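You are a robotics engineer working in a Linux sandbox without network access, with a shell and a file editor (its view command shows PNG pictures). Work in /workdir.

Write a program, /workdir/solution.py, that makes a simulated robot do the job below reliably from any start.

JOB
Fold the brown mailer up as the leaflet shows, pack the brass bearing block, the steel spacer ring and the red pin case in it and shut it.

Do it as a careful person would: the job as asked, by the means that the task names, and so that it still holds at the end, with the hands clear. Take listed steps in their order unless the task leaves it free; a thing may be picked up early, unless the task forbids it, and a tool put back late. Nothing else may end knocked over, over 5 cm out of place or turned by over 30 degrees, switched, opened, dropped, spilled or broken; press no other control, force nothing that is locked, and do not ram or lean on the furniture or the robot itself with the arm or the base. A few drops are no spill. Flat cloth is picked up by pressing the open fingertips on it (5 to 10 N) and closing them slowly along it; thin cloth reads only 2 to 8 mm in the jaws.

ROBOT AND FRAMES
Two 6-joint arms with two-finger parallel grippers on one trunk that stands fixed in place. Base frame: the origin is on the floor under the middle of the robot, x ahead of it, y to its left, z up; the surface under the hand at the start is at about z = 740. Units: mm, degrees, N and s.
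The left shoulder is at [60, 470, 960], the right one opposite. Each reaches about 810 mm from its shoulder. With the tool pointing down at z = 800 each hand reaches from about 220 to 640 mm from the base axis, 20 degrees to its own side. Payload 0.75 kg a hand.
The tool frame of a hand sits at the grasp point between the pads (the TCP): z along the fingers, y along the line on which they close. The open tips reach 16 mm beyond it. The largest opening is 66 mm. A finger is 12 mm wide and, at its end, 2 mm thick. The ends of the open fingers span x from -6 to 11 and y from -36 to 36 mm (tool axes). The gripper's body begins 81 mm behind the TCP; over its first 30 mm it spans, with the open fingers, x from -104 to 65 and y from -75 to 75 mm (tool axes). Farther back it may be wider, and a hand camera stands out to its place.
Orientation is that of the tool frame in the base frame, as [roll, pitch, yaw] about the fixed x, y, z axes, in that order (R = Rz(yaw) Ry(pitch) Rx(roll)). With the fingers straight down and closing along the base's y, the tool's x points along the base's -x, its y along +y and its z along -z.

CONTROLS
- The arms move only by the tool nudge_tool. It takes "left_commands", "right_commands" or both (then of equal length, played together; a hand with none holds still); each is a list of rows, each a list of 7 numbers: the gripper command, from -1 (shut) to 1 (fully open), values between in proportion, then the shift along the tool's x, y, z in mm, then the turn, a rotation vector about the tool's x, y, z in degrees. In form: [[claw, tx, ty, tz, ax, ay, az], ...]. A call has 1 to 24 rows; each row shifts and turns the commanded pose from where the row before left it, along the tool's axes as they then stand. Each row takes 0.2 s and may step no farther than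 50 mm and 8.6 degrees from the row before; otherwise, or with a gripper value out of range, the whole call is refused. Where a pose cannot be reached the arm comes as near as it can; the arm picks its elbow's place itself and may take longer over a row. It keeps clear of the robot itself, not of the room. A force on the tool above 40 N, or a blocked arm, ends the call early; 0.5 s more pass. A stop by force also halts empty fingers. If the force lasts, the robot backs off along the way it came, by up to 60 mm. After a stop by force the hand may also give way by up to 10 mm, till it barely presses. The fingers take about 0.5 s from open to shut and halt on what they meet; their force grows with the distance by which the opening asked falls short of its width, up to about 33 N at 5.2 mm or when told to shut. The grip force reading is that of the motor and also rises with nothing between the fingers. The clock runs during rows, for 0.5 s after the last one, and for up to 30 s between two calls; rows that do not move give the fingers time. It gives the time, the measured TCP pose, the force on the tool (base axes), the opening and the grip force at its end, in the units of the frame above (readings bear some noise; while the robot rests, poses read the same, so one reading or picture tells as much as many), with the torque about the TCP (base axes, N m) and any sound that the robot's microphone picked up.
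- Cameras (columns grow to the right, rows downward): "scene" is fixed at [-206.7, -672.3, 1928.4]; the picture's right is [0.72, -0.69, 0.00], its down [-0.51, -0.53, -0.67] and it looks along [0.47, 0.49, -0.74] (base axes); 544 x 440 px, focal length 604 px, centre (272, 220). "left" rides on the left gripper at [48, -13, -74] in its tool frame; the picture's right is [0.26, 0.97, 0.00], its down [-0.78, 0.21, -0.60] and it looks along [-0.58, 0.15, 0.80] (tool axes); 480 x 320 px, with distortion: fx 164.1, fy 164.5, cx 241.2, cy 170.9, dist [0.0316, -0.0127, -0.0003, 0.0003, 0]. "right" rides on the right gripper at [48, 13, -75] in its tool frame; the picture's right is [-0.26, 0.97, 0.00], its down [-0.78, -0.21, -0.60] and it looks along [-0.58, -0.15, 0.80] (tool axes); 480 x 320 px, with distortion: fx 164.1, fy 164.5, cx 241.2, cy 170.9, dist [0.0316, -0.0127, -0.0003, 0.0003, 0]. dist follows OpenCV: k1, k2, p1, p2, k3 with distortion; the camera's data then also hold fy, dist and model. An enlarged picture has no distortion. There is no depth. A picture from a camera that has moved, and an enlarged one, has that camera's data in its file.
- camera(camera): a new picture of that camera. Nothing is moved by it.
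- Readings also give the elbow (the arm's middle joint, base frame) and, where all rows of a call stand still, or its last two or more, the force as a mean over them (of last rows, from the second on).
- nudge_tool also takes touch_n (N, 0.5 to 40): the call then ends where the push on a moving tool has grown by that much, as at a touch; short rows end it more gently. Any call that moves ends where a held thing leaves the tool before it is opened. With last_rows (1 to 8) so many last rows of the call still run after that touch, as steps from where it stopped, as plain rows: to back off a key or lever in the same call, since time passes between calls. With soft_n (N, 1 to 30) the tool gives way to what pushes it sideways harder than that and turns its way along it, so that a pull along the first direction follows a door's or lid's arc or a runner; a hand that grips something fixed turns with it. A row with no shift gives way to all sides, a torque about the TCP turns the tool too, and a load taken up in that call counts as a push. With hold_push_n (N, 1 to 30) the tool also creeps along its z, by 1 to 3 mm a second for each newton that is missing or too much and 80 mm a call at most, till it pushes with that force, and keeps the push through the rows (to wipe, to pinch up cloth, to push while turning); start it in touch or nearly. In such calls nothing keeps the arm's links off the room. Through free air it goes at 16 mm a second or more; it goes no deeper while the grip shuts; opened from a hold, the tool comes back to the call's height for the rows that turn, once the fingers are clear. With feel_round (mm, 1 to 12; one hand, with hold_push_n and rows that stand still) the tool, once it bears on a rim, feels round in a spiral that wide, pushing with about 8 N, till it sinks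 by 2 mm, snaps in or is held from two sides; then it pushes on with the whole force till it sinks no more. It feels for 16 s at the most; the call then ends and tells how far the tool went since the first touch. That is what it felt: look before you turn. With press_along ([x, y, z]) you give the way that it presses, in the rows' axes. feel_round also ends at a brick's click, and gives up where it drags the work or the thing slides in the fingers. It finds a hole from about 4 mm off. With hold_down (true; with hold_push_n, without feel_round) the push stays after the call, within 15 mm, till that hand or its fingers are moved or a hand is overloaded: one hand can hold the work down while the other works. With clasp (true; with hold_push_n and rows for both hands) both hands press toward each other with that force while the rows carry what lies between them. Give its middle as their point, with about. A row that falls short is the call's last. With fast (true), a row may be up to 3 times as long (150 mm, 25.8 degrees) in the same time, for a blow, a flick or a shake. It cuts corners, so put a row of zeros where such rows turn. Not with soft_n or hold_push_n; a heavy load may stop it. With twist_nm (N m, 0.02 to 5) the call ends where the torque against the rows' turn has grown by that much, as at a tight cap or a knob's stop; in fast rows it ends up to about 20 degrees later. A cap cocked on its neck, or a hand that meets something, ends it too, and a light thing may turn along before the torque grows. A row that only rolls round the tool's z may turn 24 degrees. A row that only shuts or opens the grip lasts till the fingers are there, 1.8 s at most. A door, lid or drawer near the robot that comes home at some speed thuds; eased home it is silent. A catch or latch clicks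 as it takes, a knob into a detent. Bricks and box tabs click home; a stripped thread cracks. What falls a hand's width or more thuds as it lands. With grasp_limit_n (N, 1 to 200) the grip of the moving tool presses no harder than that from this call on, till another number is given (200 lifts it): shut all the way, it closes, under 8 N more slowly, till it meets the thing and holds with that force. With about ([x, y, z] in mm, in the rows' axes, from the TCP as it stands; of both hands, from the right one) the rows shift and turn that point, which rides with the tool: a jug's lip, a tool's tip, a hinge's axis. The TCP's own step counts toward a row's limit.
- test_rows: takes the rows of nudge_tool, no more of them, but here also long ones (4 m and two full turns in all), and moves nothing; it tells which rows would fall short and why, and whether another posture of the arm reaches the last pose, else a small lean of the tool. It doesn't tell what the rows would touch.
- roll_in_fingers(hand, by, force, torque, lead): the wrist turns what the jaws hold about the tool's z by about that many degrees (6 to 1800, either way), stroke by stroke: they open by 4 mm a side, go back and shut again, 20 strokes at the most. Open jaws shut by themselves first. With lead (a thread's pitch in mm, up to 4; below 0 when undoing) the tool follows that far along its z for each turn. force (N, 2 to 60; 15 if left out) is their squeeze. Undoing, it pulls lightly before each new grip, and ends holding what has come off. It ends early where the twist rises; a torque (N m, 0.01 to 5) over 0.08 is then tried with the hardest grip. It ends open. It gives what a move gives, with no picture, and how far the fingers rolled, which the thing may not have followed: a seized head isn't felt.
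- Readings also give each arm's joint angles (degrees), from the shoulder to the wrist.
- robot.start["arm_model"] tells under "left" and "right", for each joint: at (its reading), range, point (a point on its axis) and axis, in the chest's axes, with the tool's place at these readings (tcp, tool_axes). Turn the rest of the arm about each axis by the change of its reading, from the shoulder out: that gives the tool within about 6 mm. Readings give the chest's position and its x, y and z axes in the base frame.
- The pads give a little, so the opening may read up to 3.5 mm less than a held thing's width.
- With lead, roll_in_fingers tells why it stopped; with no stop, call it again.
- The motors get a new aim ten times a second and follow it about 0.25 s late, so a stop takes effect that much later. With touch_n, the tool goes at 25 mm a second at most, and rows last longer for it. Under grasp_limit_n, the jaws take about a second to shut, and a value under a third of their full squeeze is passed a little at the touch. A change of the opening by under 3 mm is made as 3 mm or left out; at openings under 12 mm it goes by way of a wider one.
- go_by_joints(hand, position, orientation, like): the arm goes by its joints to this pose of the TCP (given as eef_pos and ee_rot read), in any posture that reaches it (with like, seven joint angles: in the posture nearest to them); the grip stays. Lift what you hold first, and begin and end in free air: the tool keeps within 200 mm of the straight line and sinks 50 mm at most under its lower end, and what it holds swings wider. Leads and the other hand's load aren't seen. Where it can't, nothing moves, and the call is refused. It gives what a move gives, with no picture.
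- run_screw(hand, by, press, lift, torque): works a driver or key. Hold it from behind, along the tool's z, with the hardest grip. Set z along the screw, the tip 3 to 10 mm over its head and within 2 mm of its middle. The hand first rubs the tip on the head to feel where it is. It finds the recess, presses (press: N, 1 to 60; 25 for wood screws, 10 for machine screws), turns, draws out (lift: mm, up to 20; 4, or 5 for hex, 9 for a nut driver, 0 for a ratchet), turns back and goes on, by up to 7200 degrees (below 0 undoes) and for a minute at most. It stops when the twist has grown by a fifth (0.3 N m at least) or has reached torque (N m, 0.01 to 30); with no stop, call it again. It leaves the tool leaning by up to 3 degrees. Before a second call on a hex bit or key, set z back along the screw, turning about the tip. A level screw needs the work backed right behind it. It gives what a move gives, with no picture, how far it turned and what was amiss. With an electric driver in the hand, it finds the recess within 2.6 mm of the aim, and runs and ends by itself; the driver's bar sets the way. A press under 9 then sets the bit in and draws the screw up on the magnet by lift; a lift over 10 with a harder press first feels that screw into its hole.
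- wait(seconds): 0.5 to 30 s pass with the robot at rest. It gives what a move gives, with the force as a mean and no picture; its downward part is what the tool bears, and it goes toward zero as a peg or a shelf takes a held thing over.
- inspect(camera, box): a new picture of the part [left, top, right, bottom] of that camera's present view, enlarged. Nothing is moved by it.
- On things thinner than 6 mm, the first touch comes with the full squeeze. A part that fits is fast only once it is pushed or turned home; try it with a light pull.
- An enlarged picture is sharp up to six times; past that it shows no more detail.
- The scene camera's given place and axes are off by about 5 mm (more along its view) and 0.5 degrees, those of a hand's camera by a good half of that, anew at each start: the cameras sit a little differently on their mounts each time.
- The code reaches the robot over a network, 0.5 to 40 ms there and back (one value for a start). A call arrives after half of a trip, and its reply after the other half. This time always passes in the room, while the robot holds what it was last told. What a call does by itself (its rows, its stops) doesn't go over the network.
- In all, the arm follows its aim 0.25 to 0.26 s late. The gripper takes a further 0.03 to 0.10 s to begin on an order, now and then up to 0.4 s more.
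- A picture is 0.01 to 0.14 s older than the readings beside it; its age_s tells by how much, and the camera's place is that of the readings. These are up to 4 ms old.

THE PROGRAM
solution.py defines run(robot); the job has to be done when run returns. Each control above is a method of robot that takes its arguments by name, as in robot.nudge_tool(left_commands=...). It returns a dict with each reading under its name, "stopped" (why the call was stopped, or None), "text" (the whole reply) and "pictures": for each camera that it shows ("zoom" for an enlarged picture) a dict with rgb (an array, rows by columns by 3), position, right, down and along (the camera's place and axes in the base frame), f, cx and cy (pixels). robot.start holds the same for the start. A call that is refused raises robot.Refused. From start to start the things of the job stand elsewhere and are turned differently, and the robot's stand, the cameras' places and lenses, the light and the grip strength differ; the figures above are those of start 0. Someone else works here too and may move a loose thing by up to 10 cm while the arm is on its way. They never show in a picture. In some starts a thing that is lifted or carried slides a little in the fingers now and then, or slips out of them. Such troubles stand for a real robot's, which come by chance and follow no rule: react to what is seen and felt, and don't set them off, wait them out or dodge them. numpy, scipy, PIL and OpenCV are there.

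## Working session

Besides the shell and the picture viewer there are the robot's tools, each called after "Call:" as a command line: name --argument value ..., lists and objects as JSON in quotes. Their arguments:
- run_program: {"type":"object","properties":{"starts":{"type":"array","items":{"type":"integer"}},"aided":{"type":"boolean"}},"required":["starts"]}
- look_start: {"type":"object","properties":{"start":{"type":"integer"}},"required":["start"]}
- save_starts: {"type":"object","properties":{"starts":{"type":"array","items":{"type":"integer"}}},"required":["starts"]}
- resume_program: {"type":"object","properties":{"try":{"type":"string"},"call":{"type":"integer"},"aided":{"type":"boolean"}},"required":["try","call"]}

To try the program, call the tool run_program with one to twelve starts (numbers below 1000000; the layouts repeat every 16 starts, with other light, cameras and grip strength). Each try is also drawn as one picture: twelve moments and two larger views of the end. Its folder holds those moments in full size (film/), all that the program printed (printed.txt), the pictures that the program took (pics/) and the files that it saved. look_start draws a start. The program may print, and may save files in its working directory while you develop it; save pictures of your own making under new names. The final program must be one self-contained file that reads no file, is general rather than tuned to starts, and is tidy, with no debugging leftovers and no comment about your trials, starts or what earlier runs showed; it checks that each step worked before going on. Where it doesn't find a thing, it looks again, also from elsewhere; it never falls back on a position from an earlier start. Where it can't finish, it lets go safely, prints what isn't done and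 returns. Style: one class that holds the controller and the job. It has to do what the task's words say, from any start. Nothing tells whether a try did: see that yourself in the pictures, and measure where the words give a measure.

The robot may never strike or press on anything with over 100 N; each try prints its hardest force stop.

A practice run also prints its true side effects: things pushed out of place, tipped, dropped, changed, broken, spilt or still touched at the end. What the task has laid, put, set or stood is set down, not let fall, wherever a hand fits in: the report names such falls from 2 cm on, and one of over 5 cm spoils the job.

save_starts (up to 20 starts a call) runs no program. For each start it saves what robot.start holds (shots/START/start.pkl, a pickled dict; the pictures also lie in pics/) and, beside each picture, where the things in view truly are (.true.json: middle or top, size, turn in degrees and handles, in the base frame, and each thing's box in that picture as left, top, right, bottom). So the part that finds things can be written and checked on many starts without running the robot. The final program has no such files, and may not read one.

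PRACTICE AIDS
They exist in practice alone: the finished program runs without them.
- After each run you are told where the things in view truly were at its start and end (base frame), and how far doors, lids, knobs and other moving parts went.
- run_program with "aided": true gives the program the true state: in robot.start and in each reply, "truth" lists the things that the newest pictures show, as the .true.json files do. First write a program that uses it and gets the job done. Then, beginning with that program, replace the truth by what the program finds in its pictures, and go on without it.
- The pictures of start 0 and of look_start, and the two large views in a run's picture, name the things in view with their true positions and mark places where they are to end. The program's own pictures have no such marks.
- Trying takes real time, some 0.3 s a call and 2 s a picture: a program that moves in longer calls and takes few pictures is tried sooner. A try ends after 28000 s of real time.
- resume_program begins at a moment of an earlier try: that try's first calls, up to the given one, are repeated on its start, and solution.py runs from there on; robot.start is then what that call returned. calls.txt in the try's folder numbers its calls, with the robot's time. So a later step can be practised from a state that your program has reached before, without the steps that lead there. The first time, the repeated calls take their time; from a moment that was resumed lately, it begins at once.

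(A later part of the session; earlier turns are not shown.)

```bash
cd /workdir; cat src/c_see.py; cat src/wrap.py; cat build.py last.sh; cat dev/x3.py dev/x4.py dev/x5.py
```

```text
    # ---------------------------------------------------------------- vision

    def view(self, camera, zoom_on=None, half=300):
        """Take a picture, free of distortion; of the scene, enlarged round a point if one is given."""
        if zoom_on is None:
            shot = self.call("camera", camera=camera)["pictures"][camera]
        else:
            whole = self.overview
            ray = np.asarray(zoom_on) - whole["position"]
            scale = whole["f"] / (ray @ whole["along"])
            middle = np.array([whole["cx"] + scale * ray @ whole["right"], whole["cy"] + scale * ray @ whole["down"]])
            size = np.array(whole["rgb"].shape[1::-1], float)
            span = size / 2 * min(1, 2 * half * scale / size[1])
            middle = np.clip(middle, span, size - span)
            shot = self.call("inspect", camera=camera, box=[*(middle - span), *(middle + span)])["pictures"]["zoom"]
        return self.develop(camera, shot)

    def develop(self, camera, shot):
        """Work out a picture's warmth (0 on the table, 1 on the card) and which pixels show which."""
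        lens = np.array([[shot["f"], 0, shot["cx"] - 0.5], [0, shot.get("fy") or shot["f"], shot["cy"] - 0.5], [0, 0, 1]])
        rgb = np.asarray(shot["rgb"], np.uint8)
        if shot.get("dist") is not None:
            rgb = cv2.undistort(rgb, lens, np.array(shot["dist"], float))
        light = np.log(cv2.GaussianBlur(rgb.astype(np.float32), (0, 0), 0.7) + 6)
        hue, lit = light[..., 0] - light[..., 2], light.max(2) > np.log(40)
        bluish = hue[lit & (hue < self.cast.get(camera, -0.3) + 0.17)]
        if bluish.size > 0.05 * hue.size or camera not in self.cast:
            self.cast[camera] = float(np.median(bluish)) if bluish.size else -0.35
        warmth = (hue - self.cast[camera]) / 0.8
        card = lit & (warmth > 0.77) & (warmth < 1.45)
        table = lit & (warmth < 0.22)
        return {"camera": camera, "lens": lens, "light": light, "warmth": warmth, "card": card, "table": table,
                "vote": card.astype(np.float32) - table,
                "given": frame(np.array([shot["right"], shot["down"], shot["along"]]).T, shot["position"]),
                "angles": self.read_angles(camera) if camera in HANDS else None}

    def eye(self, view, offset=None, mount=None):
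        """The true place of a picture's camera."""
        camera = view["camera"]
        pose = view["given"] @ nudge(self.mount[camera] if mount is None else mount)
        if camera in HANDS:
            true = view["angles"] + (self.offset[camera] if offset is None else offset)
            pose = self.chain(camera, true)[0] @ np.linalg.inv(self.chain(camera, view["angles"])[0]) @ pose
        return pose

    @staticmethod
    def project(view, eye, points):
        """Pixels and depths of points."""
        local = (points - eye[:3, 3]) @ eye[:3, :3] @ view["lens"].T
        return local[..., :2] / np.maximum(local[..., 2:], 1), local[..., 2]

    def panel_frames(self, shape):
        frames = {"floor": self.base_of(shape) @ frame(origin=CARD / 2 * Z)}
        for name in HINGES:
            parent, point, axis, _ = PANELS[name]
            frames[name] = frames[parent] @ turn(axis, shape[name], point)
        return frames

    def edges(self, shape):
        """The rims of both faces of all panels, and the rims' directions, in the base frame."""
        frames = np.array(list(self.panel_frames(shape).values()))[self.rim_panel, :3]
        middle = np.einsum("nij,nj->ni", frames[..., :3], self.rim) + frames[..., 3]
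        face = frames[..., 2] * (CARD / 2 - 0.2)
        return np.stack([middle + face, middle - face]), np.einsum("nij,nj->ni", frames[..., :3], self.rim_way)

    def silhouette(self, view, eye, rims):
        pixels, depth = self.project(view, eye, rims)
        mask = np.zeros(view["vote"].shape, np.uint8)
        pixels = np.round(pixels * 8).astype(np.int32)
        for k in range(len(PANELS)):
            seen = pixels[(depth > 20) & (self.rim_panel == k)]
            if len(seen) > 2:
                cv2.fillConvexPoly(mask, cv2.convexHull(seen), 1, cv2.LINE_8, 3)
        return mask

    def overlap(self, views, eyes, shape):
        """How well the mailer's silhouettes cover the card's colour and spare the table's."""
        rims = self.edges(shape)[0]
        return sum(float(view["vote"].ravel() @ self.silhouette(view, eye, rims).ravel()) for view, eye in zip(views, eyes))

    @staticmethod
    def climb(score, x, steps, rounds=4):
        """Raise a score by steps along each coordinate, halving them from round to round."""
        x, best = np.array(x, float), score(x)
        for level in range(rounds):
            for _ in range(8):
                before = best
                for k in np.flatnonzero(steps):
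                    for sign in (1, -1):
                        trial = x.copy()
                        trial[k] += sign * steps[k] / 2 ** level
                        value = score(trial)
                        if value > best:
                            x, best = trial, value
                            break
                if best == before:
                    break
        return x

    @staticmethod
    def find_steps(image, pixels, normals, width, inner, outer):
        """Where the image falls, from over inner to under outer, along normals near the pixels."""
        taps = np.arange(-width - 3, width + 3.01, 0.5)
        spots = pixels[:, None] + normals[:, None] * taps[:, None]
        values = map_coordinates(image, [spots[..., 1], spots[..., 0]], order=1, cval=np.nan)
        fall = np.nan_to_num(values[:, 4:-8] - values[:, 8:-4])
        fall *= (values[:, :-12] > inner) & (values[:, 12:] < outer)
        peak, rows = np.clip(fall.argmax(1), 1, fall.shape[1] - 2), np.arange(len(pixels))
        a, b, c = fall[rows, peak - 1], fall[rows, peak], fall[rows, peak + 1]
        shift = taps[6 + peak] + np.clip(0.25 * (a - c) / np.minimum(a - 2 * b + c, -1e-6), -0.3, 0.3) * (a * c > 0)
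        return (b > 0.2) & (b >= np.maximum(a, c)), pixels + normals * shift[:, None]

    def match(self, view, eye, shape, width):
        """Pair points of the mailer's silhouette with the card's edges in a picture."""
        rims, ways = self.edges(shape)
        mask = self.silhouette(view, eye, rims)
        pixels, depth = self.project(view, eye, rims)
        tangent = self.project(view, eye, rims[0] + ways)[0] - pixels[0]
        normals = unit(tangent[:, ::-1] * (1, -1) + 1e-9)
        inside = [map_coordinates(mask, (pixels.mean(0) + reach * normals).T[::-1], order=0, cval=2)
                  for sign in (1, -1) for reach in [sign * (2 + np.abs(((pixels[0] - pixels[1]) * normals).sum(1, keepdims=True)) / 2)]]
        index = np.flatnonzero((inside[0] + inside[1] == 1) & (depth.min(0) > 30))
        normals = normals[index] * np.where(inside[0][index], -1, 1)[:, None]
        face = (((pixels[1] - pixels[0])[index] * normals).sum(1) > 0).astype(int)
        found, spots = self.find_steps(view["warmth"], pixels[face, index], normals, width, 0.72, 0.3)
        return face[found], index[found], spots[found], normals[found]

    def refine(self, views, build, x, mean, spread, widths):
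        """Fit the numbers x, from which build makes the cameras' places and the mailer's shape, to the edges.

        Gives the numbers, their standard deviations and the count of edge points that fit.
        """
        for width in widths:
            eyes, shape = build(x)
            pairs = [self.match(view, eye, shape, width) for view, eye in zip(views, eyes)]

            def misses(x):
                eyes, shape = build(x)
                rims = self.edges(shape)[0]
                return np.concatenate([((self.project(view, eye, rims[face, index])[0] - spots) * normals).sum(1)
                                       for view, eye, (face, index, spots, normals) in zip(views, eyes, pairs)])

            for _ in range(3):
                miss = misses(x)
                slopes = np.array([misses(x + step) - miss for step in np.eye(len(x)) * 0.02]).T / 0.02
                weight = 0.5 / (1 + (miss / (width / 3.5)) ** 2) ** 2
                normal = slopes.T * weight @ slopes + np.diag(spread ** -2.0)
                x = x - np.linalg.solve(normal, slopes.T @ (weight * miss) + (x - mean) / spread ** 2)
        return x, np.sqrt(np.diag(np.linalg.inv(normal))), int((np.abs(miss) < 1).sum())

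    def search_blank(self, view):
        """Where the flat blank lies in a picture of the whole table."""
        cell, reach = 4, 360
        grid = np.stack(np.meshgrid(np.arange(-300, 1200, cell), np.arange(-900, 900, cell), indexing="ij"), -1)
        pixels = self.project(view, self.eye(view), np.dstack([grid, np.full(grid.shape[:2], TABLE)]))[0]
        plan = cv2.remap(view["vote"], pixels.astype(np.float32), None, cv2.INTER_LINEAR)
        best = (0, None)
        for yaw in range(-180, 180, 4):
            stencil = np.zeros((2 * reach // cell,) * 2, np.uint8)
            for *_, outline in PANELS.values():
                corners = (np.array(outline) @ rotation(yaw * Z)[:2, :2].T + reach) / cell
                cv2.fillConvexPoly(stencil, np.round(corners[:, ::-1] * 8).astype(np.int32), 1, cv2.LINE_8, 3)
            _, score, _, (j, i) = cv2.minMaxLoc(cv2.matchTemplate(plan, stencil.astype(np.float32), cv2.TM_CCORR))
            if score > max(best[0], 0.4 * stencil.sum()):
                best = (score, dict(zip(("x", "y", "yaw"), [*(grid[i, j] + float(reach)), float(yaw)])))
        return best[1]

    def fit_mailer(self, views, **spreads):
        """Update the mailer's place and the named hinges from pictures; gives their standard deviations."""
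        spreads = {"x": 12, "y": 12, "yaw": 4} | spreads
        names, eyes = list(spreads), [self.eye(view) for view in views]
        mean, spread = np.array([self.shape[name] for name in names], float), np.array(list(spreads.values()), float)

        def build(x):
            return eyes, self.shape | dict(zip(names, x))

        x = self.climb(lambda x: self.overlap(views, *build(x)) - 8 * (((x - mean) / spread) ** 2).sum(),
                       mean, np.where(spread > 3, spread, 0), 3)
        x, doubt, count = self.refine(views, build, x, mean, spread, (7, 4, 2.5))
        if count < 40:
            raise Trouble("the mailer is not to be seen")
        self.shape.update(zip(names, x.tolist()))
        return dict(zip(names, doubt))

    def calibrate(self, views):
        """Find the joints' offsets and the cameras' errors from pictures of the flat blank."""
        def build(x, views=views):
            offset, mount = dict(zip(HANDS, x[3:15].reshape(2, 6))), dict(zip(self.mount, x[15:].reshape(3, 6)))
            return ([self.eye(view, offset.get(view["camera"]), mount[view["camera"]]) for view in views],
                    self.shape | dict(zip(("x", "y", "yaw"), x)))

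        spread = np.array([50, 50, 10] + [1, 0.5, 0.5, 2.5, 2, 4] * 2 + [4, 4, 4, 0.4, 0.4, 0.4] * 2 + [5, 5, 9, 0.5, 0.5, 0.5])
        mean = np.r_[self.shape["x"], self.shape["y"], self.shape["yaw"], np.zeros(30)]
        x = mean
        for k, hand in enumerate(HANDS):
            own, steps = [view for view in views if view["camera"] == hand], np.zeros(33)
            steps[3 + 6 * k:9 + 6 * k], steps[15 + 6 * k:18 + 6 * k] = (1, 0, 0.5, 3, 2, 4), 5
            x = self.climb(lambda x: self.overlap(own, *build(x, own)) - 50 * (((x - mean) / spread) ** 2).sum(), x, steps, 2)
        x, _, count = self.refine(views, build, x, mean, spread, (14, 9, 5, 3, 2))
        if count < 60 * len(views):
            raise Trouble("the blank's outline does not fit the pictures")
        self.offset, self.mount = dict(zip(HANDS, x[3:15].reshape(2, 6))), dict(zip(self.mount, x[15:].reshape(3, 6)))
        self.shape.update(zip(("x", "y", "yaw"), x.tolist()))
        for hand in HANDS:
            self.tip[hand] = TIP + self.find_fingertips([view for view in views if view["camera"] == hand])
            self.goal[hand] = self.read_angles(hand) + self.offset[hand]
            self.aim[hand] = self.where(hand)

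    def find_fingertips(self, views):
        """How far the open fingertips lie off their nominal place, as their hand's camera sees them."""
        view, hand = views[0], views[0]["camera"]
        dark = -np.max([view["light"].max(2) for view in views], 0)
        eye = np.linalg.inv(self.chain(hand, view["angles"] + self.offset[hand])[0]) @ self.eye(view)
        points, outward = [], []
        for sign, outline in zip((SIDE[hand], -SIDE[hand]), FINGER_ENDS):
            rim, ways = along_outline(outline, 1, closed=False)
            points.append(rim * (1, sign, 1) + TIP[2] * Z)
            outward.append(np.cross(ways, Z) * (1, sign, 1))
        points, outward, shift = np.vstack(points), np.vstack(outward), self.mount[hand][:3] @ eye[:3, :3].T / 2
        for width in (12, 7, 4, 2):
            pixels = self.project(view, eye, points + shift)[0]
            tangent = self.project(view, eye, points + shift + np.cross(Z, outward))[0] - pixels
            normals = unit(tangent[:, ::-1] * (1, -1))
            normals *= np.sign((normals * (self.project(view, eye, points + shift + outward)[0] - pixels)).sum(1))[:, None]
            found, spots = self.find_steps(dark, pixels, normals, width, -np.log(60), -np.log(60))
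            shift = least_squares(lambda s: np.r_[((self.project(view, eye, points + s)[0] - spots) * normals).sum(1)[found], s / 2],
                                  shift, loss="soft_l1", f_scale=0.5).x
        return shift


import pickle, sys, traceback
np.set_printoptions(precision=1,suppress=True,linewidth=250)
_LOG=open('log.txt','w') if not REPLICA else sys.stdout
def print(*a):
    _LOG.write(' '.join(str(x) for x in a)+'\n'); _LOG.flush()
TRUE={'front wall':'front','back wall':'back','lid':'lid','tuck flap':'tuck'}
SHORT={'front':'F','back':'B','lid':'lid','tuck':'tk'}
for _s in HANDS:
    for _n,_m,_k in (('outer wall','outer','O'),('wall top','top','T'),('inner wall','inner','I'),('front ear','front ear','fe'),('back ear','back ear','be'),('lid wing','wing','w')):
        TRUE[_s+' '+_n]=_s+' '+_m; SHORT[_s+' '+_m]=_s[0]+_k
class Dev(Packer):
    VERB=1
    def __init__(s,robot):
        key=(round(robot.start.get('time',-1),1),)+tuple(np.round(robot.start.get('left_eef_pos',[0])))
        s.marks={}; s.views=[]
        if STATES:
            k=min(STATES,key=lambda k:np.abs(np.array(k[1:])-key[1:]).sum()+abs(k[0]-key[0])); s.__dict__.update(pickle.loads(STATES[k])); s.robot=robot; s.now=robot.start
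            s.overview['rgb']=np.zeros(s.overview['rgb'],np.uint8)
            if 'push' not in s.__dict__: s.push={h:np.zeros(3) for h in HANDS}; s.strain={h:np.zeros(6) for h in HANDS}
        else:
            s.n=0; s.true={}; s.things={}; s.tch={}; s.tilt=0; s.miss=0; s.stage='start'; super().__init__(robot); s.note(robot.start)
    def note(s,r):
        for k,v in r.get('touched',{}).items():
            if '_fing' not in k[0] or k[1].startswith(('left_','right_')):
                if s.__dict__.setdefault('hits',{}).get(k,-9)<s.n-4: print('   HIT',s.n,s.caller(),k,round(v,1))
                s.hits[k]=s.n
            else: s.tch[k]=max(v,s.tch.get(k,0))
        for t in r.get('truth') or []:
            n=t['name']
            if n=='brown mailer': s.true.update(x=t['centre'][0],y=t['centre'][1],yaw=(t['yaw']+90+180)%360-180); s.tilt=t['tilt']; s.lift=t['centre'][2]-741.4
            elif n.startswith('brown mailer ') and 'now' in t: s.true[TRUE[n[13:]]]=t['now']
            elif 'centre' in t: s.things[n]=t
        for w in ('click','sound','thud'):
            if w in r.get('text',''): i=r['text'].find(w); print('   HEARD',s.n,r['text'][max(0,i-60):i+100].replace('\n',' | ')); break
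        if r.get('stopped'): print('STOPPED',r['stopped'][:150])
        if s.VERB>2 and 'left_eef_pos' in r: print('TEXT',{k:v for k,v in r.items() if not k.startswith(('left_','right_','truth','pictures','chest','text'))},r['text'][:r['text'].find('left_eef_pos')][:600])
        for k in r:
            if not k.startswith(('left_','right_','truth','pictures','chest','text','time','stopped','touched','arm_model','taken')) and 'times;' not in k and 'joints allow' not in k: print('   NOTE',s.n,k,str(r[k])[:150])
    def caller(s): return '>'.join(f'{f.name}:{f.lineno}' for f in traceback.extract_stack()[:-3] if f.name not in ('<module>','run','runsim','experiment','move','call','note'))
    def note_miss(s,hand,miss): s.miss=max(s.miss,miss)
    def call(s,c,**a):
        r=super().call(c,**a); s.n+=1; s.note(r); return r
    def mark(s,name):
        s.call('wait',seconds=.5); s.stage=name
        if REPLICA: print('MARK',name,s.n); return
        d={k:v for k,v in s.__dict__.items() if k not in ('robot','marks','now','views')}; d['overview']=dict(d['overview'],rgb=d['overview']['rgb'].shape)
        s.marks[name]=(s.n,(round(s.now['time'],1),)+tuple(float(v) for v in np.round(s.now['left_eef_pos'])),pickle.dumps(d)); pickle.dump(s.marks,open('marks.pkl','wb')); print('MARK',name,s.n,'t',s.now['time'])
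    def fmt(s,d,every=False):
        old=s.__dict__.setdefault('shown',{}); ks=[k for k in HINGES if abs(d.get(k,0)-(0 if every else old.get(k,0)))>1.5]; old.update({k:d.get(k,0) for k in ks})
        return ' '.join(f'{SHORT[k]}{d[k]:.0f}' for k in ks)
    def show(s,tag,*hands):
        o=f'{s.n:3d} {tag:9s}'; B=np.linalg.inv(s.box)
        for h in hands:
            p=carry(B,s.where(h)[:3,3]); o+=f" {h[0]}{p.round().astype(int)} e{p-carry(B,s.aim[h][:3,3])} f{np.round(B[:3,:3]@s.now[h+'_contact_force']).astype(int)} g{s.now[h+'_grip_width']:.0f}".replace('  ',' ').replace('[ ','[')
            if s.VERB>1: o+=f" q{s.read_angles(h).round().astype(int)}".replace('  ',' ').replace('  ',' ').replace('[ ','[')
        if 'x' in s.true:
            c=carry(B,[s.true['x'],s.true['y'],0]); o+=f" box({c[0]:.0f},{c[1]:.0f},{s.true['yaw']-s.shape['yaw']:.0f})"+(f' tilt{s.tilt:.0f}' if s.tilt>1.5 else '')+' '+s.fmt(s.true,tag=='all')
        if s.miss>1: o+=f' MISS{s.miss:.0f}'
        if s.tch and s.VERB>1: o+='\n        '+' '.join(f"{k[0][0]}{k[0][k[0].find('_'):]}>{k[1]}:{v:.1f}" for k,v in s.tch.items())
        s.tch={}; s.miss=0; print(o)
    def snap(s,half=200,at=(0,0,40)):
        if not REPLICA: s.view('scene',carry(s.box,at),half)
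    def peek(s,*cams):
        if not REPLICA:
            for c in cams: s.call('camera',camera=c)
    def fit_mailer(s,views,**k):
        d=super().fit_mailer(views,**k)
        print(f'{s.n:3d} fit',' '.join(f"{SHORT.get(n,n)} {s.shape[n]:.0f}({s.shape[n]-s.true.get(n,np.nan):+.0f}~{d[n]:.0f})" for n in d)); return d
    if REPLICA:
        def survey(s):
            s.shape.update(s.true)
            for h in HANDS: s.swing(h,s.standby(h))
        def glance(s,*a,**k): s.shape.update(s.true); return {n:.1 for n in s.shape}
        def look(s,*a,**k):
            s.retire(*HANDS); s.shape.update(s.true); return {n:.1 for n in s.shape}
def run(robot):
    b=Dev(robot)
    try: experiment(b)
    except Exception: print(traceback.format_exc()[-900:])
    print('time',b.now['time'])
    return b if REPLICA else None
import sys,pickle,glob
PARTS=sorted(glob.glob('src/[a-y]_*.py'))
def source(exp,states=None,replica=False):
    return ''.join(open(p).read() for p in PARTS)+f'\nSTATES={states!r}\nREPLICA={replica}\n'+open('src/wrap.py').read()+open(exp).read()
if __name__=='__main__':
    st={}
    for a in sys.argv[2:]:
        r,m=a.split(':')
        for d in sorted(glob.glob(f'runs/{r}*')):
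            M=pickle.load(open(d+'/marks.pkl','rb'))
            if m in M: n,k,blob=M[m]; st[k]=blob; print(d[5:],'call',n)
    open('solution.py','w').write(source(sys.argv[1],st or None))
n=$(ls runs | sort | tail -1 | cut -c1-3)
for d in runs/${n}_*; do echo "== $d"; cat $d/log.txt $d/printed.txt | cut -c1-240 | tail -${3:-200}; done
python3 sheet.py pics/a.png ${1:-3} $(for d in runs/${n}_*; do ls $d/pics/*.png | grep -v /000_ | tail -${2:-9}; done) 2>/dev/null
def experiment(b):
    b.peek('scene')
    if b.stage<'B' or b.stage=='start': b.raise_back(); b.show('done',*HANDS); b.look(back=8,lid=5); b.mark('B')
    if b.stage<'D': b.raise_front(); b.look(front=8,back=4); b.mark('D')
    if b.stage<'E':
      for h in ('right','left'):
        b.clamp_front(OTHER[h],x=450,y=0,yaw=0); b.glance(h,front=4)
        for e in ('front','back'): b.fold_ear(h,e); b.show('done')
        if h=='right': b.unclamp('left'); b.retire('left')
        b.retire(h); b.glance(h,front=5,back=5,**{h+' front ear':10,h+' back ear':10})
      b.mark('E')
    if b.stage<'F': b.raise_side('left'); b.glance('left',**{'left outer':10,'left top':8}); b.mark('F')
    if b.stage<'G':
        b.bend_side('left'); b.unclamp('right'); b.retire('right'); b.glance('right',back=5,front=4); b.show('all'); b.clamp_lid('right'); b.mark('G')
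    if b.stage<'H':
        b.close_side('left'); b.unclamp_lid('right'); b.retire('right'); b.glance('right',back=5,front=5); b.show('all'); b.mark('H')
    if b.stage<'I':
        b.raise_side('right'); b.glance('right',**{'right outer':10,'right top':8}); b.bend_side('right'); b.close_side('right')
        for h in HANDS: b.unclamp(h)
        b.look(back=5,front=5); b.show('all'); b.mark('I')
def experiment(b):
    hand='right'; b.peek('scene')
    if b.stage<'K':
        b.raise_side('right'); b.glance('right',**{'right outer':10,'right top':8}); b.bend_side('right')
        squeeze = ((123, 74, 66), (118, 60, 60), (113, 46, 48), (112, 38, 35), (112, 36, 23))
        b.move({hand: [b.side_pose(hand, y, z, 90, o / 2) for y,z,o in squeeze]}, {hand: [o for y,z,o in squeeze]}, mm=5); b.peek('scene'); b.show('all',hand); b.mark('K')
    b.move({hand: b.side_pose(hand, 112, 33, 90, 8)}, {hand: 16}, mm=2); b.peek('scene'); b.show('16',hand)
    b.move({hand: b.side_pose(hand, 105, 24, 90, 0)}, {hand: 0}, mm=1, grasp_limit_n=3); b.peek('scene'); b.show('3N',hand); print(b.now['right_gripper_force'],b.now['right_grip_width'])
    b.move({hand: b.side_pose(hand, 105, 16, 90, 0)}, mm=2); b.peek('scene'); b.show('z16',hand); print(b.now['right_gripper_force'],b.now['right_grip_width'])
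    b.move({},{hand:20},rest=2); b.peek('scene'); b.show('open',hand)
    b.move({hand: b.side_pose(hand, 105, 58, 90, 0)}); b.peek('scene'); b.show('up',hand)
    b.move({}, {hand: 0}, rest=6, grasp_limit_n=10); b.peek('scene'); b.show('10N',hand)
    for z in (45,35):
        b.move({hand: b.side_pose(hand, 105, z, 90, 0)}, mm=2); b.peek('scene'); b.show(f'z{z}',hand); print(b.now['right_gripper_force'],b.now['right_grip_width'])
    b.move({},{hand:30},rest=2); b.peek('scene'); b.show('open',hand)
def experiment(b):
    if REPLICA: b.survey()
    b.peek('scene'); b.raise_back(); b.show('done',*HANDS); b.look(back=8,lid=5); b.mark('B')
```

```bash
cd /workdir; cat sim.py; cat rs2.py; ls runs; ls runs/033_start0; ls runs/033_start0/film; cat runs/033_start0/printed.txt | tail -60
```

```text
"""Own approximate replica of the cell, for designing motions (dev only)."""
import numpy as np, mujoco, pickle, json, cv2
from scipy.spatial.transform import Rotation as Rot
from scipy.spatial import ConvexHull
from kin import Arm, J
TH=2.8
def fm(a,k=1e-3): return ' '.join(f'{v*k:.6g}' for v in np.ravel(a))
def mir(P,sx=1,sy=1): return [(x*sx,y*sy) for x,y in P]
EAR=[(69.5,106),(69.5,164),(73,167.3),(122,167.3),(135,142),(137,106)]
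WING=[(142,98.5),(144,112),(152,127),(168,144),(196,161),(240,161),(262,98.5)]
def rect(x0,x1,y0,y1): return [(x0,y0),(x1,y0),(x1,y1),(x0,y1)]
PAN={'floor':(None,None,None,rect(-66.5,66.5,-108.3,108.3)),
 'F':('floor',(-66.5,0),(0,1,0),rect(-139,-66.5,-105.5,105.5)),
 'B':('floor',(66.5,0),(0,-1,0),rect(66.5,139.8,-105.5,105.5)),
 'lid':('B',(139.8,0),(0,-1,0),rect(139.8,268.8,-97.5,97.5)),
 'tuck':('lid',(268.8,0),(0,-1,0),[(268.8,-92.5),(318,-92.5),(331,-87),(336,-74),(336,74),(331,87),(318,92.5),(268.8,92.5)])}
for s,k in ((1,'l'),(-1,'r')):
    PAN[k+'fe']=('F',(0,104.8*s),(s,0,0),mir(EAR,-1,s)); PAN[k+'be']=('B',(0,104.8*s),(s,0,0),mir(EAR,1,s))
    PAN[k+'O']=('floor',(0,108.3*s),(s,0,0),mir(rect(-68,68,108.3,181.3),1,s))
    PAN[k+'T']=(k+'O',(0,181.3*s),(s,0,0),mir(rect(-64,64,181.3,188.1),1,s))
    PAN[k+'I']=(k+'T',(0,188.1*s),(s,0,0),mir([(-64,188.1),(64,188.1),(61,259.3),(-61,259.3)],1,s))
    PAN[k+'w']=('lid',(0,97.3*s),(s,0,0),mir(WING,1,s))
LEN={'F':211,'B':211,'lid':195,'tuck':185,'fe':67,'be':67,'O':133,'T':128,'I':128,'w':120}
LONG={'F':'front wall','B':'back wall','lid':'lid','tuck':'tuck flap'}
for s in ('left','right'):
    for n,k in (('outer wall','O'),('wall top','T'),('inner wall','I'),('front ear','fe'),('back ear','be'),('lid wing','w')): LONG[s[0]+k]=s+' '+n
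ITEMS={'brass bearing block':('box',(35,17,8),.25),'steel spacer ring':('cylinder',(25,8),.15),'red pin case':('box',(46,9,9),.03)}
FING=np.array([(-2.5,0,16),(7.5,0,16),(-2.5,1.2,16),(7.5,1.2,16),(-31,1.5,-48),(31,1.5,-48),(-31,30,-48),(24,30,-48),(-24,4,-73),(24,4,-73),(-24,29,-73),(24,29,-73),(-10,0,-5),(14,0,-5)],float)
KP=[60,200,220,30,50,10];FR=[.3,2.1,1.9,.17,.17,.066];DAMP=[7,22,22,3,5,1]
DEF=dict(k=.5,alpha=.52,y0=8,lim=138,limT=102,mu_t=.6,mu_c=.5,mu_f=.9,dens=.2,brk=.6,hid=0,fric=.008,latch=1.)
class Refused(Exception): pass
class Sim:
    Refused=Refused
    def __init__(s,start,seed=0,**par):
        s.par=P=DEF|par; s.rng=np.random.default_rng(seed)
        st=pickle.load(open(f'/workdir/shots/{start%16}/start.pkl','rb')); s.st=st
        tr={t['name']:t for c in ('scene','left','right') for t in json.load(open(f'/workdir/shots/{start%16}/pics/000_{c}.true.json'))['things']}
        s.arm={h:Arm(st['arm_model'][h]) for h in ('left','right')}
        A='';W='';ACT='';EQ='';EX=''
        fr=lambda mu,pr:f'friction="{mu} .004 .0001" priority="{pr}"'
        for h,a in s.arm.items():
            T,_,As,Ps=a.fk(np.zeros(6),True); y=Ps[0][1]; ct='contype="%d" conaffinity="%d"'%((2,13) if h=='left' else (4,11))
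            geo=[f'<geom name="{h}_base" type="cylinder" size=".05 .04" pos="{fm([60,y,915])}" contype="0" conaffinity="0" mass=".5"/>',
                 f'<geom name="{h}_upper" type="box" size=".025 .035 .16" pos="{fm([60,y,1110])}" contype="0" conaffinity="0" mass=".1"/>',
                 f'<geom name="{h}_fore" type="box" size=".022 .03 .1" pos="{fm([119.5,y,1350])}" {ct} mass=".1"/>',
                 f'<geom name="{h}_fore2" type="box" size=".03 .036 .058" pos="{fm([119.5,y,1518])}" {ct} mass=".1"/>',
                 f'<geom name="{h}_wrist" type="box" size=".025 .033 .035" pos="{fm([119.5,y,1595])}" {ct} mass=".05"/>','']
            for i in range(6):
                W+=f'<body name="{h}{i}" gravcomp="1"><joint name="{h}{i}" pos="{fm(Ps[i])}" axis="{fm(As[i],1)}" range="{fm(a.lim[i],1)}" frictionloss="{FR[i]}" damping="{DAMP[i]}" armature="{[.2,.4,.4,.05,.05,.01][i]}" solreffriction=".004 1" solimpfriction=".999 .999 .001"/>'+geo[i]
                ACT+=f'<position name="{h}{i}" joint="{h}{i}" kp="{KP[i]}"/>'
            sy=-13 if h=='left' else 13
            W+=f'<body name="{h}_tool" gravcomp="1" pos="{fm(T[:3,3])}"><geom name="{h}_rail" type="box" size=".032 .077 .0135" pos="-.002 0 -.0865" {ct} mass=".12"/><geom name="{h}_motor" type="box" size=".026 .02 .018" pos="-.016 0 -.116" {ct} mass=".05"/>'
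            W+=f'<geom name="{h}_cam" type="sphere" size=".0125" pos="{fm([51,sy,-79])}" {ct} mass=".001"/><geom name="{h}_bracket" type="box" size=".036 .023 .014" pos="-.078 0 -.113" euler="0 .45 0" {ct} mass=".04"/>'
            for k in (1,-1):
                A+=f'<mesh name="{h}f{k}" vertex="{fm(FING*[1,k,1])}"/>'
                W+=f'<body name="{h}_f{k}" gravcomp="1"><joint name="{h}g{k}" type="slide" axis="0 {k} 0" range="0 .033" damping="60" armature=".3"/><geom name="{h}_fing{k}" type="mesh" mesh="{h}f{k}" {ct} mass=".01" {fr(P["mu_f"],3)} condim="4" rgba=".25 .25 .25 1"/></body>'
            W+='</body>'*7
            EQ+=f'<joint joint1="{h}g1" joint2="{h}g-1" solref=".003 1" solimp=".999 .999 .001"/>'
            ACT+=f'<position name="{h}g" joint="{h}g1" kp="25000" forcerange="-66 66" forcelimited="true"/>'
        def body(n):
            nonlocal A
            par,piv,ax,poly=PAN[n]; V=[(x,y,z) for x,y in poly for z in (-TH/2,TH/2)]
            area=ConvexHull(poly).volume; c=np.mean(poly,0); ext=np.ptp(poly,axis=0)
            o=f'<body name="{n}"'
            if par is None:
                m=tr['brown mailer'] if 'at' not in P else dict(centre=list(P['at'][:2]),yaw=P['at'][2]-90); o+=f' pos="{fm(m["centre"][:2]+[740+TH/2])}" euler="0 0 {np.radians(m["yaw"]+90)}"><freejoint name="floor"/>'
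            else:
                lim=P['limT'] if n[1:] in ('T','I') else P['lim']
                o+=f'><joint name="{n}" pos="{fm(piv+(0,))}" axis="{fm(ax,1)}" range="-1.6 {np.radians(lim)}" armature="2e-5" damping="{.012*s.L(n)}" frictionloss="{P["fric"]*s.L(n)}" solreflimit=".003 1" solimplimit=".999 .999 .001" solreffriction=".004 1" solimpfriction=".99 .99 .001"/>'
            if len(poly)==4 and n[1:]!='I': o+=f'<geom name="{n}" type="box" pos="{fm([*c,0])}" size="{fm([*ext/2,TH/2])}"'
            else: A+=f'<mesh name="{n}" vertex="{fm(V)}"/>'; o+=f'<geom name="{n}" type="mesh" mesh="{n}"'
            o+=f' mass="{area*1e-6*P["dens"]}" contype="1" conaffinity="15" {fr(P["mu_c"],1)} rgba=".72 .53 .33 1"/>'
            return o+''.join(body(k) for k in PAN if PAN[k][0]==n)+'</body>'
        W+=body('floor')
        for k in 'lr': EX+=f'<exclude body1="{k}O" body2="{k}I"/><exclude body1="floor" body2="{k}I"/>' if P.get('excl',1) else ''
        for n,(ty,sz,ms) in ITEMS.items():
            t=tr[n] if 'at' not in P else dict(centre={'b':[600,-480,748],'s':[620,480,748],'r':[520,520,749]}[n[0]],yaw=0); W+=f'<body name="{n}" pos="{fm(t["centre"])}" euler="0 0 {np.radians(t["yaw"])}"><freejoint/><geom name="{n}" type="{ty}" size="{fm(sz)}" mass="{ms}" contype="1" conaffinity="15" {fr(.4,1)} rgba="{ {"b":".8 .7 .2","s":".7 .7 .75","r":".8 .1 .1"}[n[0]]} 1"/></body>'
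        W+=f'<geom name="table" type="box" size=".45 .7 .05" pos=".45 0 .69" contype="8" conaffinity="7" {fr(P["mu_t"],2)} rgba=".3 .42 .6 1"/>'
        W+='<geom name="platform" type="box" size=".1 .7 .012" pos=".08 0 .83" contype="8" conaffinity="7" rgba=".15 .15 .15 1"/>'
        W+='<geom name="margin" type="box" size=".1 .7 .03" pos=".092 0 .822" contype="8" conaffinity="6" rgba=".15 .15 .15 1"/>'
        W+='<geom name="leaflet" type="box" size=".002 .2 .14" pos=".76 -.08 .85" euler="0 .6 0" contype="8" conaffinity="7" rgba=".9 .9 .9 1"/>'
        xml=f'<mujoco><compiler angle="radian" autolimits="true"/><option timestep=".0015" integrator="implicitfast" cone="elliptic" impratio="5"/><default><geom solref=".004 1" solimp=".99 .999 .0005" rgba=".33 .33 .36 1"/></default><asset>{A}</asset><worldbody>{W}</worldbody><contact>{EX}</contact><equality>{EQ}</equality><actuator>{ACT}</actuator></mujoco>'
        s.m=m=mujoco.MjModel.from_xml_string(xml); s.d=d=mujoco.MjData(m)
        s.qi={h:np.array([m.joint(f'{h}{i}').qposadr[0] for i in range(6)]) for h in s.arm}
        s.ai={h:np.array([m.actuator(f'{h}{i}').id for i in range(6)]) for h in s.arm}
        s.H=[n for n in PAN if n!='floor']; s.hj=np.array([m.joint(n).id for n in s.H]); s.hq=m.jnt_qposadr[s.hj]; s.hd=m.jnt_dofadr[s.hj]
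        s.hl=np.array([s.L(n) for n in s.H]); s.top=np.zeros(len(s.H)); s.rest=np.zeros(len(s.H)); s.latched={'l':False,'r':False}
        s.cmd={};s.qc={};s.gc={};s.off={}
        for h,a in s.arm.items():
            s.off[h]=np.radians(s.rng.normal(0,1,6)*[.15,.15,.15,.5,.5,1.])*P['hid']
            d.qpos[s.qi[h]]=a.at+s.off[h]; s.qc[h]=a.at.copy(); s.cmd[h]=a.fk(a.at); s.gc[h]=.033
            for k in (1,-1): d.joint(f'{h}g{k}').qpos=.033
        s.aim={h:s.qc[h].copy() for h in s.arm}; s.gaim=dict(s.gc); s.touched={}; s.frames=[]; s.ncall=0; s.maxf=0
        s.gname=[m.geom(i).name for i in range(m.ngeom)]; s.isrob=np.array([n.startswith(('left_','right_')) for n in s.gname])
        s.run(.6); s.t0=d.time; s.start=s.reply()|{'arm_model':st['arm_model'],'pictures':st['pictures']}
    def L(s,n): return LEN[n if n in LEN else n[1:]]/1000
    def crease(s):
        P=s.par; th=s.d.qpos[s.hq]; s.top=np.maximum(s.top,th)
        s.rest=np.maximum(s.rest,.52*th-np.radians(6.3)); s.rest+=np.maximum(.61*th-np.radians(1)-s.rest,0)*.015/3; s.rest=np.minimum(s.rest,th+np.radians(11.5))
        a=np.degrees(s.top); k=P['brk']*np.interp(a,[0,35,90,180],[1,1,.6,.6])/np.radians(np.maximum(.48*a+6.3,12))*s.hl
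        s.m.jnt_stiffness[s.hj]=k; s.m.qpos_spring[s.hq]=s.rest
        ang=dict(zip(s.H,np.degrees(th)))
        for c in 'lr':
            if ang[c+'O']>60 and ang[c+'T']+ang[c+'I']>150:
                e=s.d.body('floor').xmat.reshape(3,3).T@(s.d.body(c+'I').xpos+s.d.body(c+'I').xmat.reshape(3,3)@np.array([0,.2593*(1 if c=='l' else -1),0])-s.d.body('floor').xpos)
                if abs(e[1])>.1015-s.par['latch']/1000 and e[2]<.004: s.latched[c]=True
            if s.latched[c]:
                for n in 'OTI':
                    i=s.H.index(c+n); s.m.jnt_stiffness[s.hj[i]]=4.; s.m.qpos_spring[s.hq[i]]=np.pi/2
    def run(s,T,ramp=None):
        n=max(1,int(round(T/.015))); q0={h:s.qc[h].copy() for h in s.arm}; f6=np.zeros(6); sag={}
        for h,a in s.arm.items():
            T_,_,As,Ps=a.fk((ramp or {}).get(h,s.qc[h]),True); v=np.array([0,.16,.21,.58,.41,.3])/100*(As*np.cross([0,0,1],T_[:3,3]-110*T_[:3,2]-Ps)).sum(1); v[1]+=.0019*As[1]@np.cross([0,0,1],Ps[2]-Ps[1]); sag[h]=np.radians(v)
        for i in range(n):
            for h in s.arm:
                if ramp and h in ramp: s.qc[h]=q0[h]+(ramp[h]-q0[h])*(i+1)/n
                s.aim[h]+=(s.qc[h]-s.aim[h])*.15; s.d.ctrl[s.ai[h]]=s.aim[h]+s.off[h]+sag[h]
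                s.gaim[h]+=np.clip(s.gc[h]-s.gaim[h],-.001,.001); s.d.actuator(h+'g').ctrl=s.gaim[h]
            s.crease(); mujoco.mj_step(s.m,s.d,10)
            if i%3==0:
                G=s.d.contact.geom
                for k in np.nonzero(s.isrob[G].any(1))[0] if len(G) else []:
                    mujoco.mj_contactForce(s.m,s.d,k,f6); key=tuple(sorted((s.gname[G[k,0]],s.gname[G[k,1]]),key=lambda n:not n.startswith(('left_','right_'))))
                    if f6[0]>0: s.touched[key]=max(s.touched.get(key,0),f6[0])
    def wrench(s,h):
        a=s.arm[h]; q=s.d.qpos[s.qi[h]]-s.off[h]; T,Jm,_,Ps=a.fk(q,True); Jm=Jm*np.array([1e-3]*3+[1]*3)[:,None]
        di=s.m.jnt_dofadr[[s.m.joint(f'{h}{i}').id for i in range(6)]]
        tau=s.d.actuator_force[s.ai[h]]-s.d.qfrc_bias[di]+s.d.qfrc_gravcomp[di]-s.m.dof_damping[di]*s.d.qvel[di]
        return T,q,-np.linalg.solve(Jm@Jm.T+1e-4*np.eye(6),Jm@tau),Ps
    def truth(s):
        o=[]
        for n,b in [('brown mailer','floor')]+[(n,n) for n in ITEMS]:
            R=s.d.body(b).xmat.reshape(3,3); o.append(dict(name=n,centre=(s.d.body(b).xpos*1000).tolist(),yaw=np.degrees(np.arctan2(R[1,0],R[0,0]))-(90 if b=='floor' else 0),tilt=np.degrees(np.arccos(min(1,R[2,2])))))
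        return o+[dict(name='brown mailer '+LONG[n],now=float(np.degrees(s.d.qpos[q]))) for n,q in zip(s.H,s.hq)]
    def reply(s,stopped=None):
        r={'stopped':stopped,'text':'','time':s.d.time-getattr(s,'t0',s.d.time),'truth':s.truth(),'pictures':{},'touched':s.touched,'chest position':[0,0,960.],'chest axes':np.eye(3).tolist()}; s.touched={}
        for h in s.arm:
            T,q,w,Ps=s.wrench(h)
            r|={h+'_eef_pos':T[:3,3].tolist(),h+'_ee_rot':Rot.from_matrix(T[:3,:3]).as_euler('xyz',degrees=True).tolist(),h+'_contact_force':w[:3].tolist(),h+'_ft_torque':w[3:].tolist(),h+'_grip_width':float(s.d.joint(h+'g1').qpos[0]*2000),h+'_gripper_force':abs(float(s.d.actuator(h+'g').force[0]))/2,h+'_joint angles':np.insert(np.degrees(q),2,0).tolist()}
        return r
    def keep(s): s.frames.append((s.ncall,s.d.time-s.t0,s.d.geom_xpos.copy(),s.d.geom_xmat.copy()))
    def nudge_tool(s,left_commands=None,right_commands=None,grasp_limit_n=None,**kw):
        rows={h:r for h,r in (('left',left_commands),('right',right_commands)) if r}; stop=None; s.ncall+=1
        N=len(next(iter(rows.values()))); assert N<=24
        for h in rows:
            if grasp_limit_n: s.m.actuator(h+'g').forcerange=[-2*min(33,grasp_limit_n),66]
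            for r in rows[h]:
                if np.linalg.norm(r[1:4])>50 or np.linalg.norm(r[4:])>8.6 or abs(r[0])>1: raise Refused(str(r))
        for i in range(N):
            ramp={}
            for h in rows:
                r=rows[h][i]; D=np.eye(4); D[:3,:3]=Rot.from_rotvec(r[4:],degrees=True).as_matrix(); D[:3,3]=r[1:4]
                s.cmd[h]=s.cmd[h]@D; ramp[h],e=s.arm[h].ik(s.cmd[h],s.qc[h]); s.gc[h]=(r[0]+1)*.0165-(.002 if r[0]<=-1 else 0)
                if e>2: s.touched[(h,'UNREACHED')]=max(e,s.touched.get((h,'UNREACHED'),0))
            s.run(max(.2,max(np.abs(ramp[h]-s.qc[h]).max() for h in rows)/1.5),ramp); s.keep()
            f=max(np.linalg.norm(s.wrench(h)[2][:3]) for h in rows); s.maxf=max(s.maxf,f)
            if f>40:
                stop=f'force {f:.0f} in row {i+1}'
                for h in rows: s.cmd[h],s.qc[h],_,_=s.wrench(h)
                break
        s.run(.5); s.keep(); return s.reply(stop)
    def go_by_joints(s,hand,position,orientation,like=None):
        T=np.eye(4);T[:3,:3]=Rot.from_euler('xyz',orientation,degrees=True).as_matrix();T[:3,3]=position; a=s.arm[hand]; s.ncall+=1
        ref=s.qc[hand] if like is None else np.radians(np.array(like)[J]); sol=[a.ik(T,q,80) for q in [ref]+[ref*[1,1,1,0,0,0]+np.radians([0,0,0,u,v,w]) for u in (-90,0,90) for v in (-60,60) for w in (-90,90)]]
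        sol=[q for q,e in sol if e<1]
        if not sol: raise Refused('no posture')
        q=min(sol,key=lambda q:np.abs(q-ref).sum()); s.cmd[hand]=T; q0=s.qc[hand].copy(); n=int(np.abs(q-q0).max()/.2)+2
        for i in range(n): s.run(.2,{hand:q0+(q-q0)*(i+1)/n}); s.keep()
        s.run(.6); s.keep(); return s.reply()
    def wait(s,seconds): s.ncall+=1; s.run(min(seconds,8)); return s.reply()
    def camera(s,camera): s.ncall+=1; return {'truth':s.truth(),'pictures':{camera:s.st['pictures'][camera]}}
    def inspect(s,camera,box): s.ncall+=1; return {'truth':s.truth(),'pictures':{}}
    def tris(s):
        if hasattr(s,'_t'): return s._t
        out=[]
        for g in range(s.m.ngeom):
            ty=s.m.geom_type[g]; z=s.m.geom_size[g]
            if ty==7: k=s.m.geom_dataid[g]; V=s.m.mesh_vert[s.m.mesh_vertadr[k]:s.m.mesh_vertadr[k]+s.m.mesh_vertnum[k]]
            elif ty==5: V=np.array([(z[0]*np.cos(t),z[0]*np.sin(t),u*z[1]) for t in np.arange(10)*np.pi/5 for u in (-1,1)])
            else: V=np.array([(a,b,c) for a in (-1,1) for b in (-1,1) for c in (-1,1)])*(z if ty==6 else z[0]*.8)
            h=ConvexHull(V); out.append((V[h.simplices],h.equations[:,:3]))
        s._t=out; return out
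    def draw(s,fr,az=200,el=35,half=230,size=(400,320),at=None,hide=('platform','margin')):
        n,t,X,M=fr; W,H=size; a,e=np.radians([az,el]); back=np.array([np.cos(a)*np.cos(e),np.sin(a)*np.cos(e),np.sin(e)]); rt=np.array([-np.sin(a),np.cos(a),0]); C=np.array([rt,np.cross(rt,back),-back])
        c=X[s.m.geom('floor').id]*1000; c[2]=800; c=c if at is None else np.array(at); k=W/2/half
        Z=np.full((H,W),1e9); I=np.full((H,W,3),235,np.uint8); ID=np.full((H,W),-1); N=np.zeros((H,W),np.float32); light=np.array([-.3,.45,.84])
        for g,(T,Nn) in enumerate(s.tris()):
            if s.gname[g] in hide or s.gname[g].endswith(('_base','_upper')): continue
            R=M[g].reshape(3,3); P=((T@R.T+X[g])*1000-c)@C.T*k+[W/2,H/2,0]; Nw=Nn@R.T; col=s.m.geom_rgba[g,:3]*(np.array([1,1.35,1]) if s.gname[g].startswith('left_') else 1)
            for p,nw in zip(P,Nw):
                if nw@back<=1e-3: continue
                x0,y0=np.maximum(np.floor(p[:,:2].min(0)),0).astype(int); x1,y1=np.minimum(np.ceil(p[:,:2].max(0))+1,[W,H]).astype(int)
                if x1<=x0 or y1<=y0: continue
                mk=np.zeros((y1-y0,x1-x0),np.uint8); cv2.fillConvexPoly(mk,np.round((p[:,:2]-[x0,y0])*16).astype(np.int32),1,8,4)
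                nc=C@nw; z=np.clip(p[0,2]-(nc[0]*(np.arange(x0,x1)[None]-p[0,0])+nc[1]*(np.arange(y0,y1)[:,None]-p[0,1]))/nc[2],p[:,2].min(),p[:,2].max())
                w=(mk>0)&(z<Z[y0:y1,x0:x1]); Z[y0:y1,x0:x1][w]=z[w]; I[y0:y1,x0:x1][w]=np.clip(col*255*(.8+.4*(nw@light)),0,255); ID[y0:y1,x0:x1][w]=g
        ed=(ID[1:,1:]!=ID[:-1,1:])|(ID[1:,1:]!=ID[1:,:-1]); I[1:,1:][ed]//=2
        cv2.putText(I,f'{n} {t:.1f}s',(4,14),0,.5,(255,255,0),1); return I
    def film(s,path,calls=None,n=12,cols=4,ends=False,**kw):
        F=[f for f in s.frames if calls is None or calls[0]<=f[0]<=calls[1]]
        if ends: F=[f for i,f in enumerate(F) if i==len(F)-1 or F[i+1][0]!=f[0]]
        F=[F[int(round(i))] for i in np.linspace(0,len(F)-1,min(n,len(F)))]
        ims=[s.draw(f,**kw) for f in F]; ims+=[ims[0]*0]*(-len(ims)%cols)
        cv2.imwrite(path,np.vstack([np.hstack(ims[i:i+cols]) for i in range(0,len(ims),cols)])[...,::-1])
"""dev: replica with saved stage states.  rs2.py exp.py [from-mark] [simparams] [filmparams]"""
import sys,time,warnings,pickle,os; warnings.filterwarnings('ignore')
from sim import *
from build import source
KEYS=('top','rest','latched','cmd','qc','gc','aim','gaim','off','ncall','t0')
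def save(S,b,name):
    st=np.zeros(mujoco.mj_stateSize(S.m,mujoco.mjtState.mjSTATE_INTEGRATION)); mujoco.mj_getState(S.m,S.d,st,mujoco.mjtState.mjSTATE_INTEGRATION)
    os.makedirs('st',exist_ok=True)
    pickle.dump((st,{k:getattr(S,k) for k in KEYS},S.m.actuator_forcerange.copy(),{k:v for k,v in b.__dict__.items() if k not in('robot',)}),open(f'st/{name}.pkl','wb'))
def runsim(exp,mark='',start=0,seed=0,keep=True,**par):
    g={}; exec(compile(source(exp,None,True),'src','exec'),g); S=Sim(start,seed,**par); t=time.time()
    Dev=g['Dev']; b=Dev(S); m0=Dev.mark
    if mark:
        st,k,fr,d=pickle.load(open(f'st/{mark}.pkl','rb')); mujoco.mj_setState(S.m,S.d,st,mujoco.mjtState.mjSTATE_INTEGRATION); S.__dict__.update(k); S.m.actuator_forcerange[:]=fr; b.__dict__.update(d); S.crease(); mujoco.mj_forward(S.m,S.d)
    else: b.survey()
    def mk(s,n):
        m0(s,n)
        if keep: save(S,s,n)
    Dev.mark=mk
    try: g['experiment'](b)
    except Exception:
        import traceback; print(traceback.format_exc()[-500:])
    print('sim',round(b.now['time']),'real',round(time.time()-t,1)); return S,b
if __name__=='__main__':
    a=sys.argv+['']*3
    kw=dict(at=(285,0,0),brk=.6)|eval('dict(%s)'%a[3]); fk=eval('dict(%s)'%a[4])
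    S,b=runsim(a[1],a[2],**kw)
    if fk: S.film('pics/f.png',**fk)
002_start0
003_start3
004_start3
005_start14
006_start14
007_start14
008_start14
009_start14
010_start14
011_start14
011_start21
011_start43
012_start0
012_start2
012_start3
013_start2
014_start2
015_start0
016_start0
017_start0
018_start0
019_start0
020_start0
021_start0
022_start0
023_start0
024_start0
025_start0
026_start0
027_start0
028_start0
029_start0
030_start0
031_start0
032_start0
033_start0
calls.txt
film
film.png
log.txt
marks.pkl
pics
printed.txt
solution.py
00_404s.png
01_426s.png
02_450s.png
03_464s.png
04_466s.png
05_469s.png
06_471s.png
07_472s.png
08_475s.png
09_477s.png
10_480s.png
11_480s.png
```

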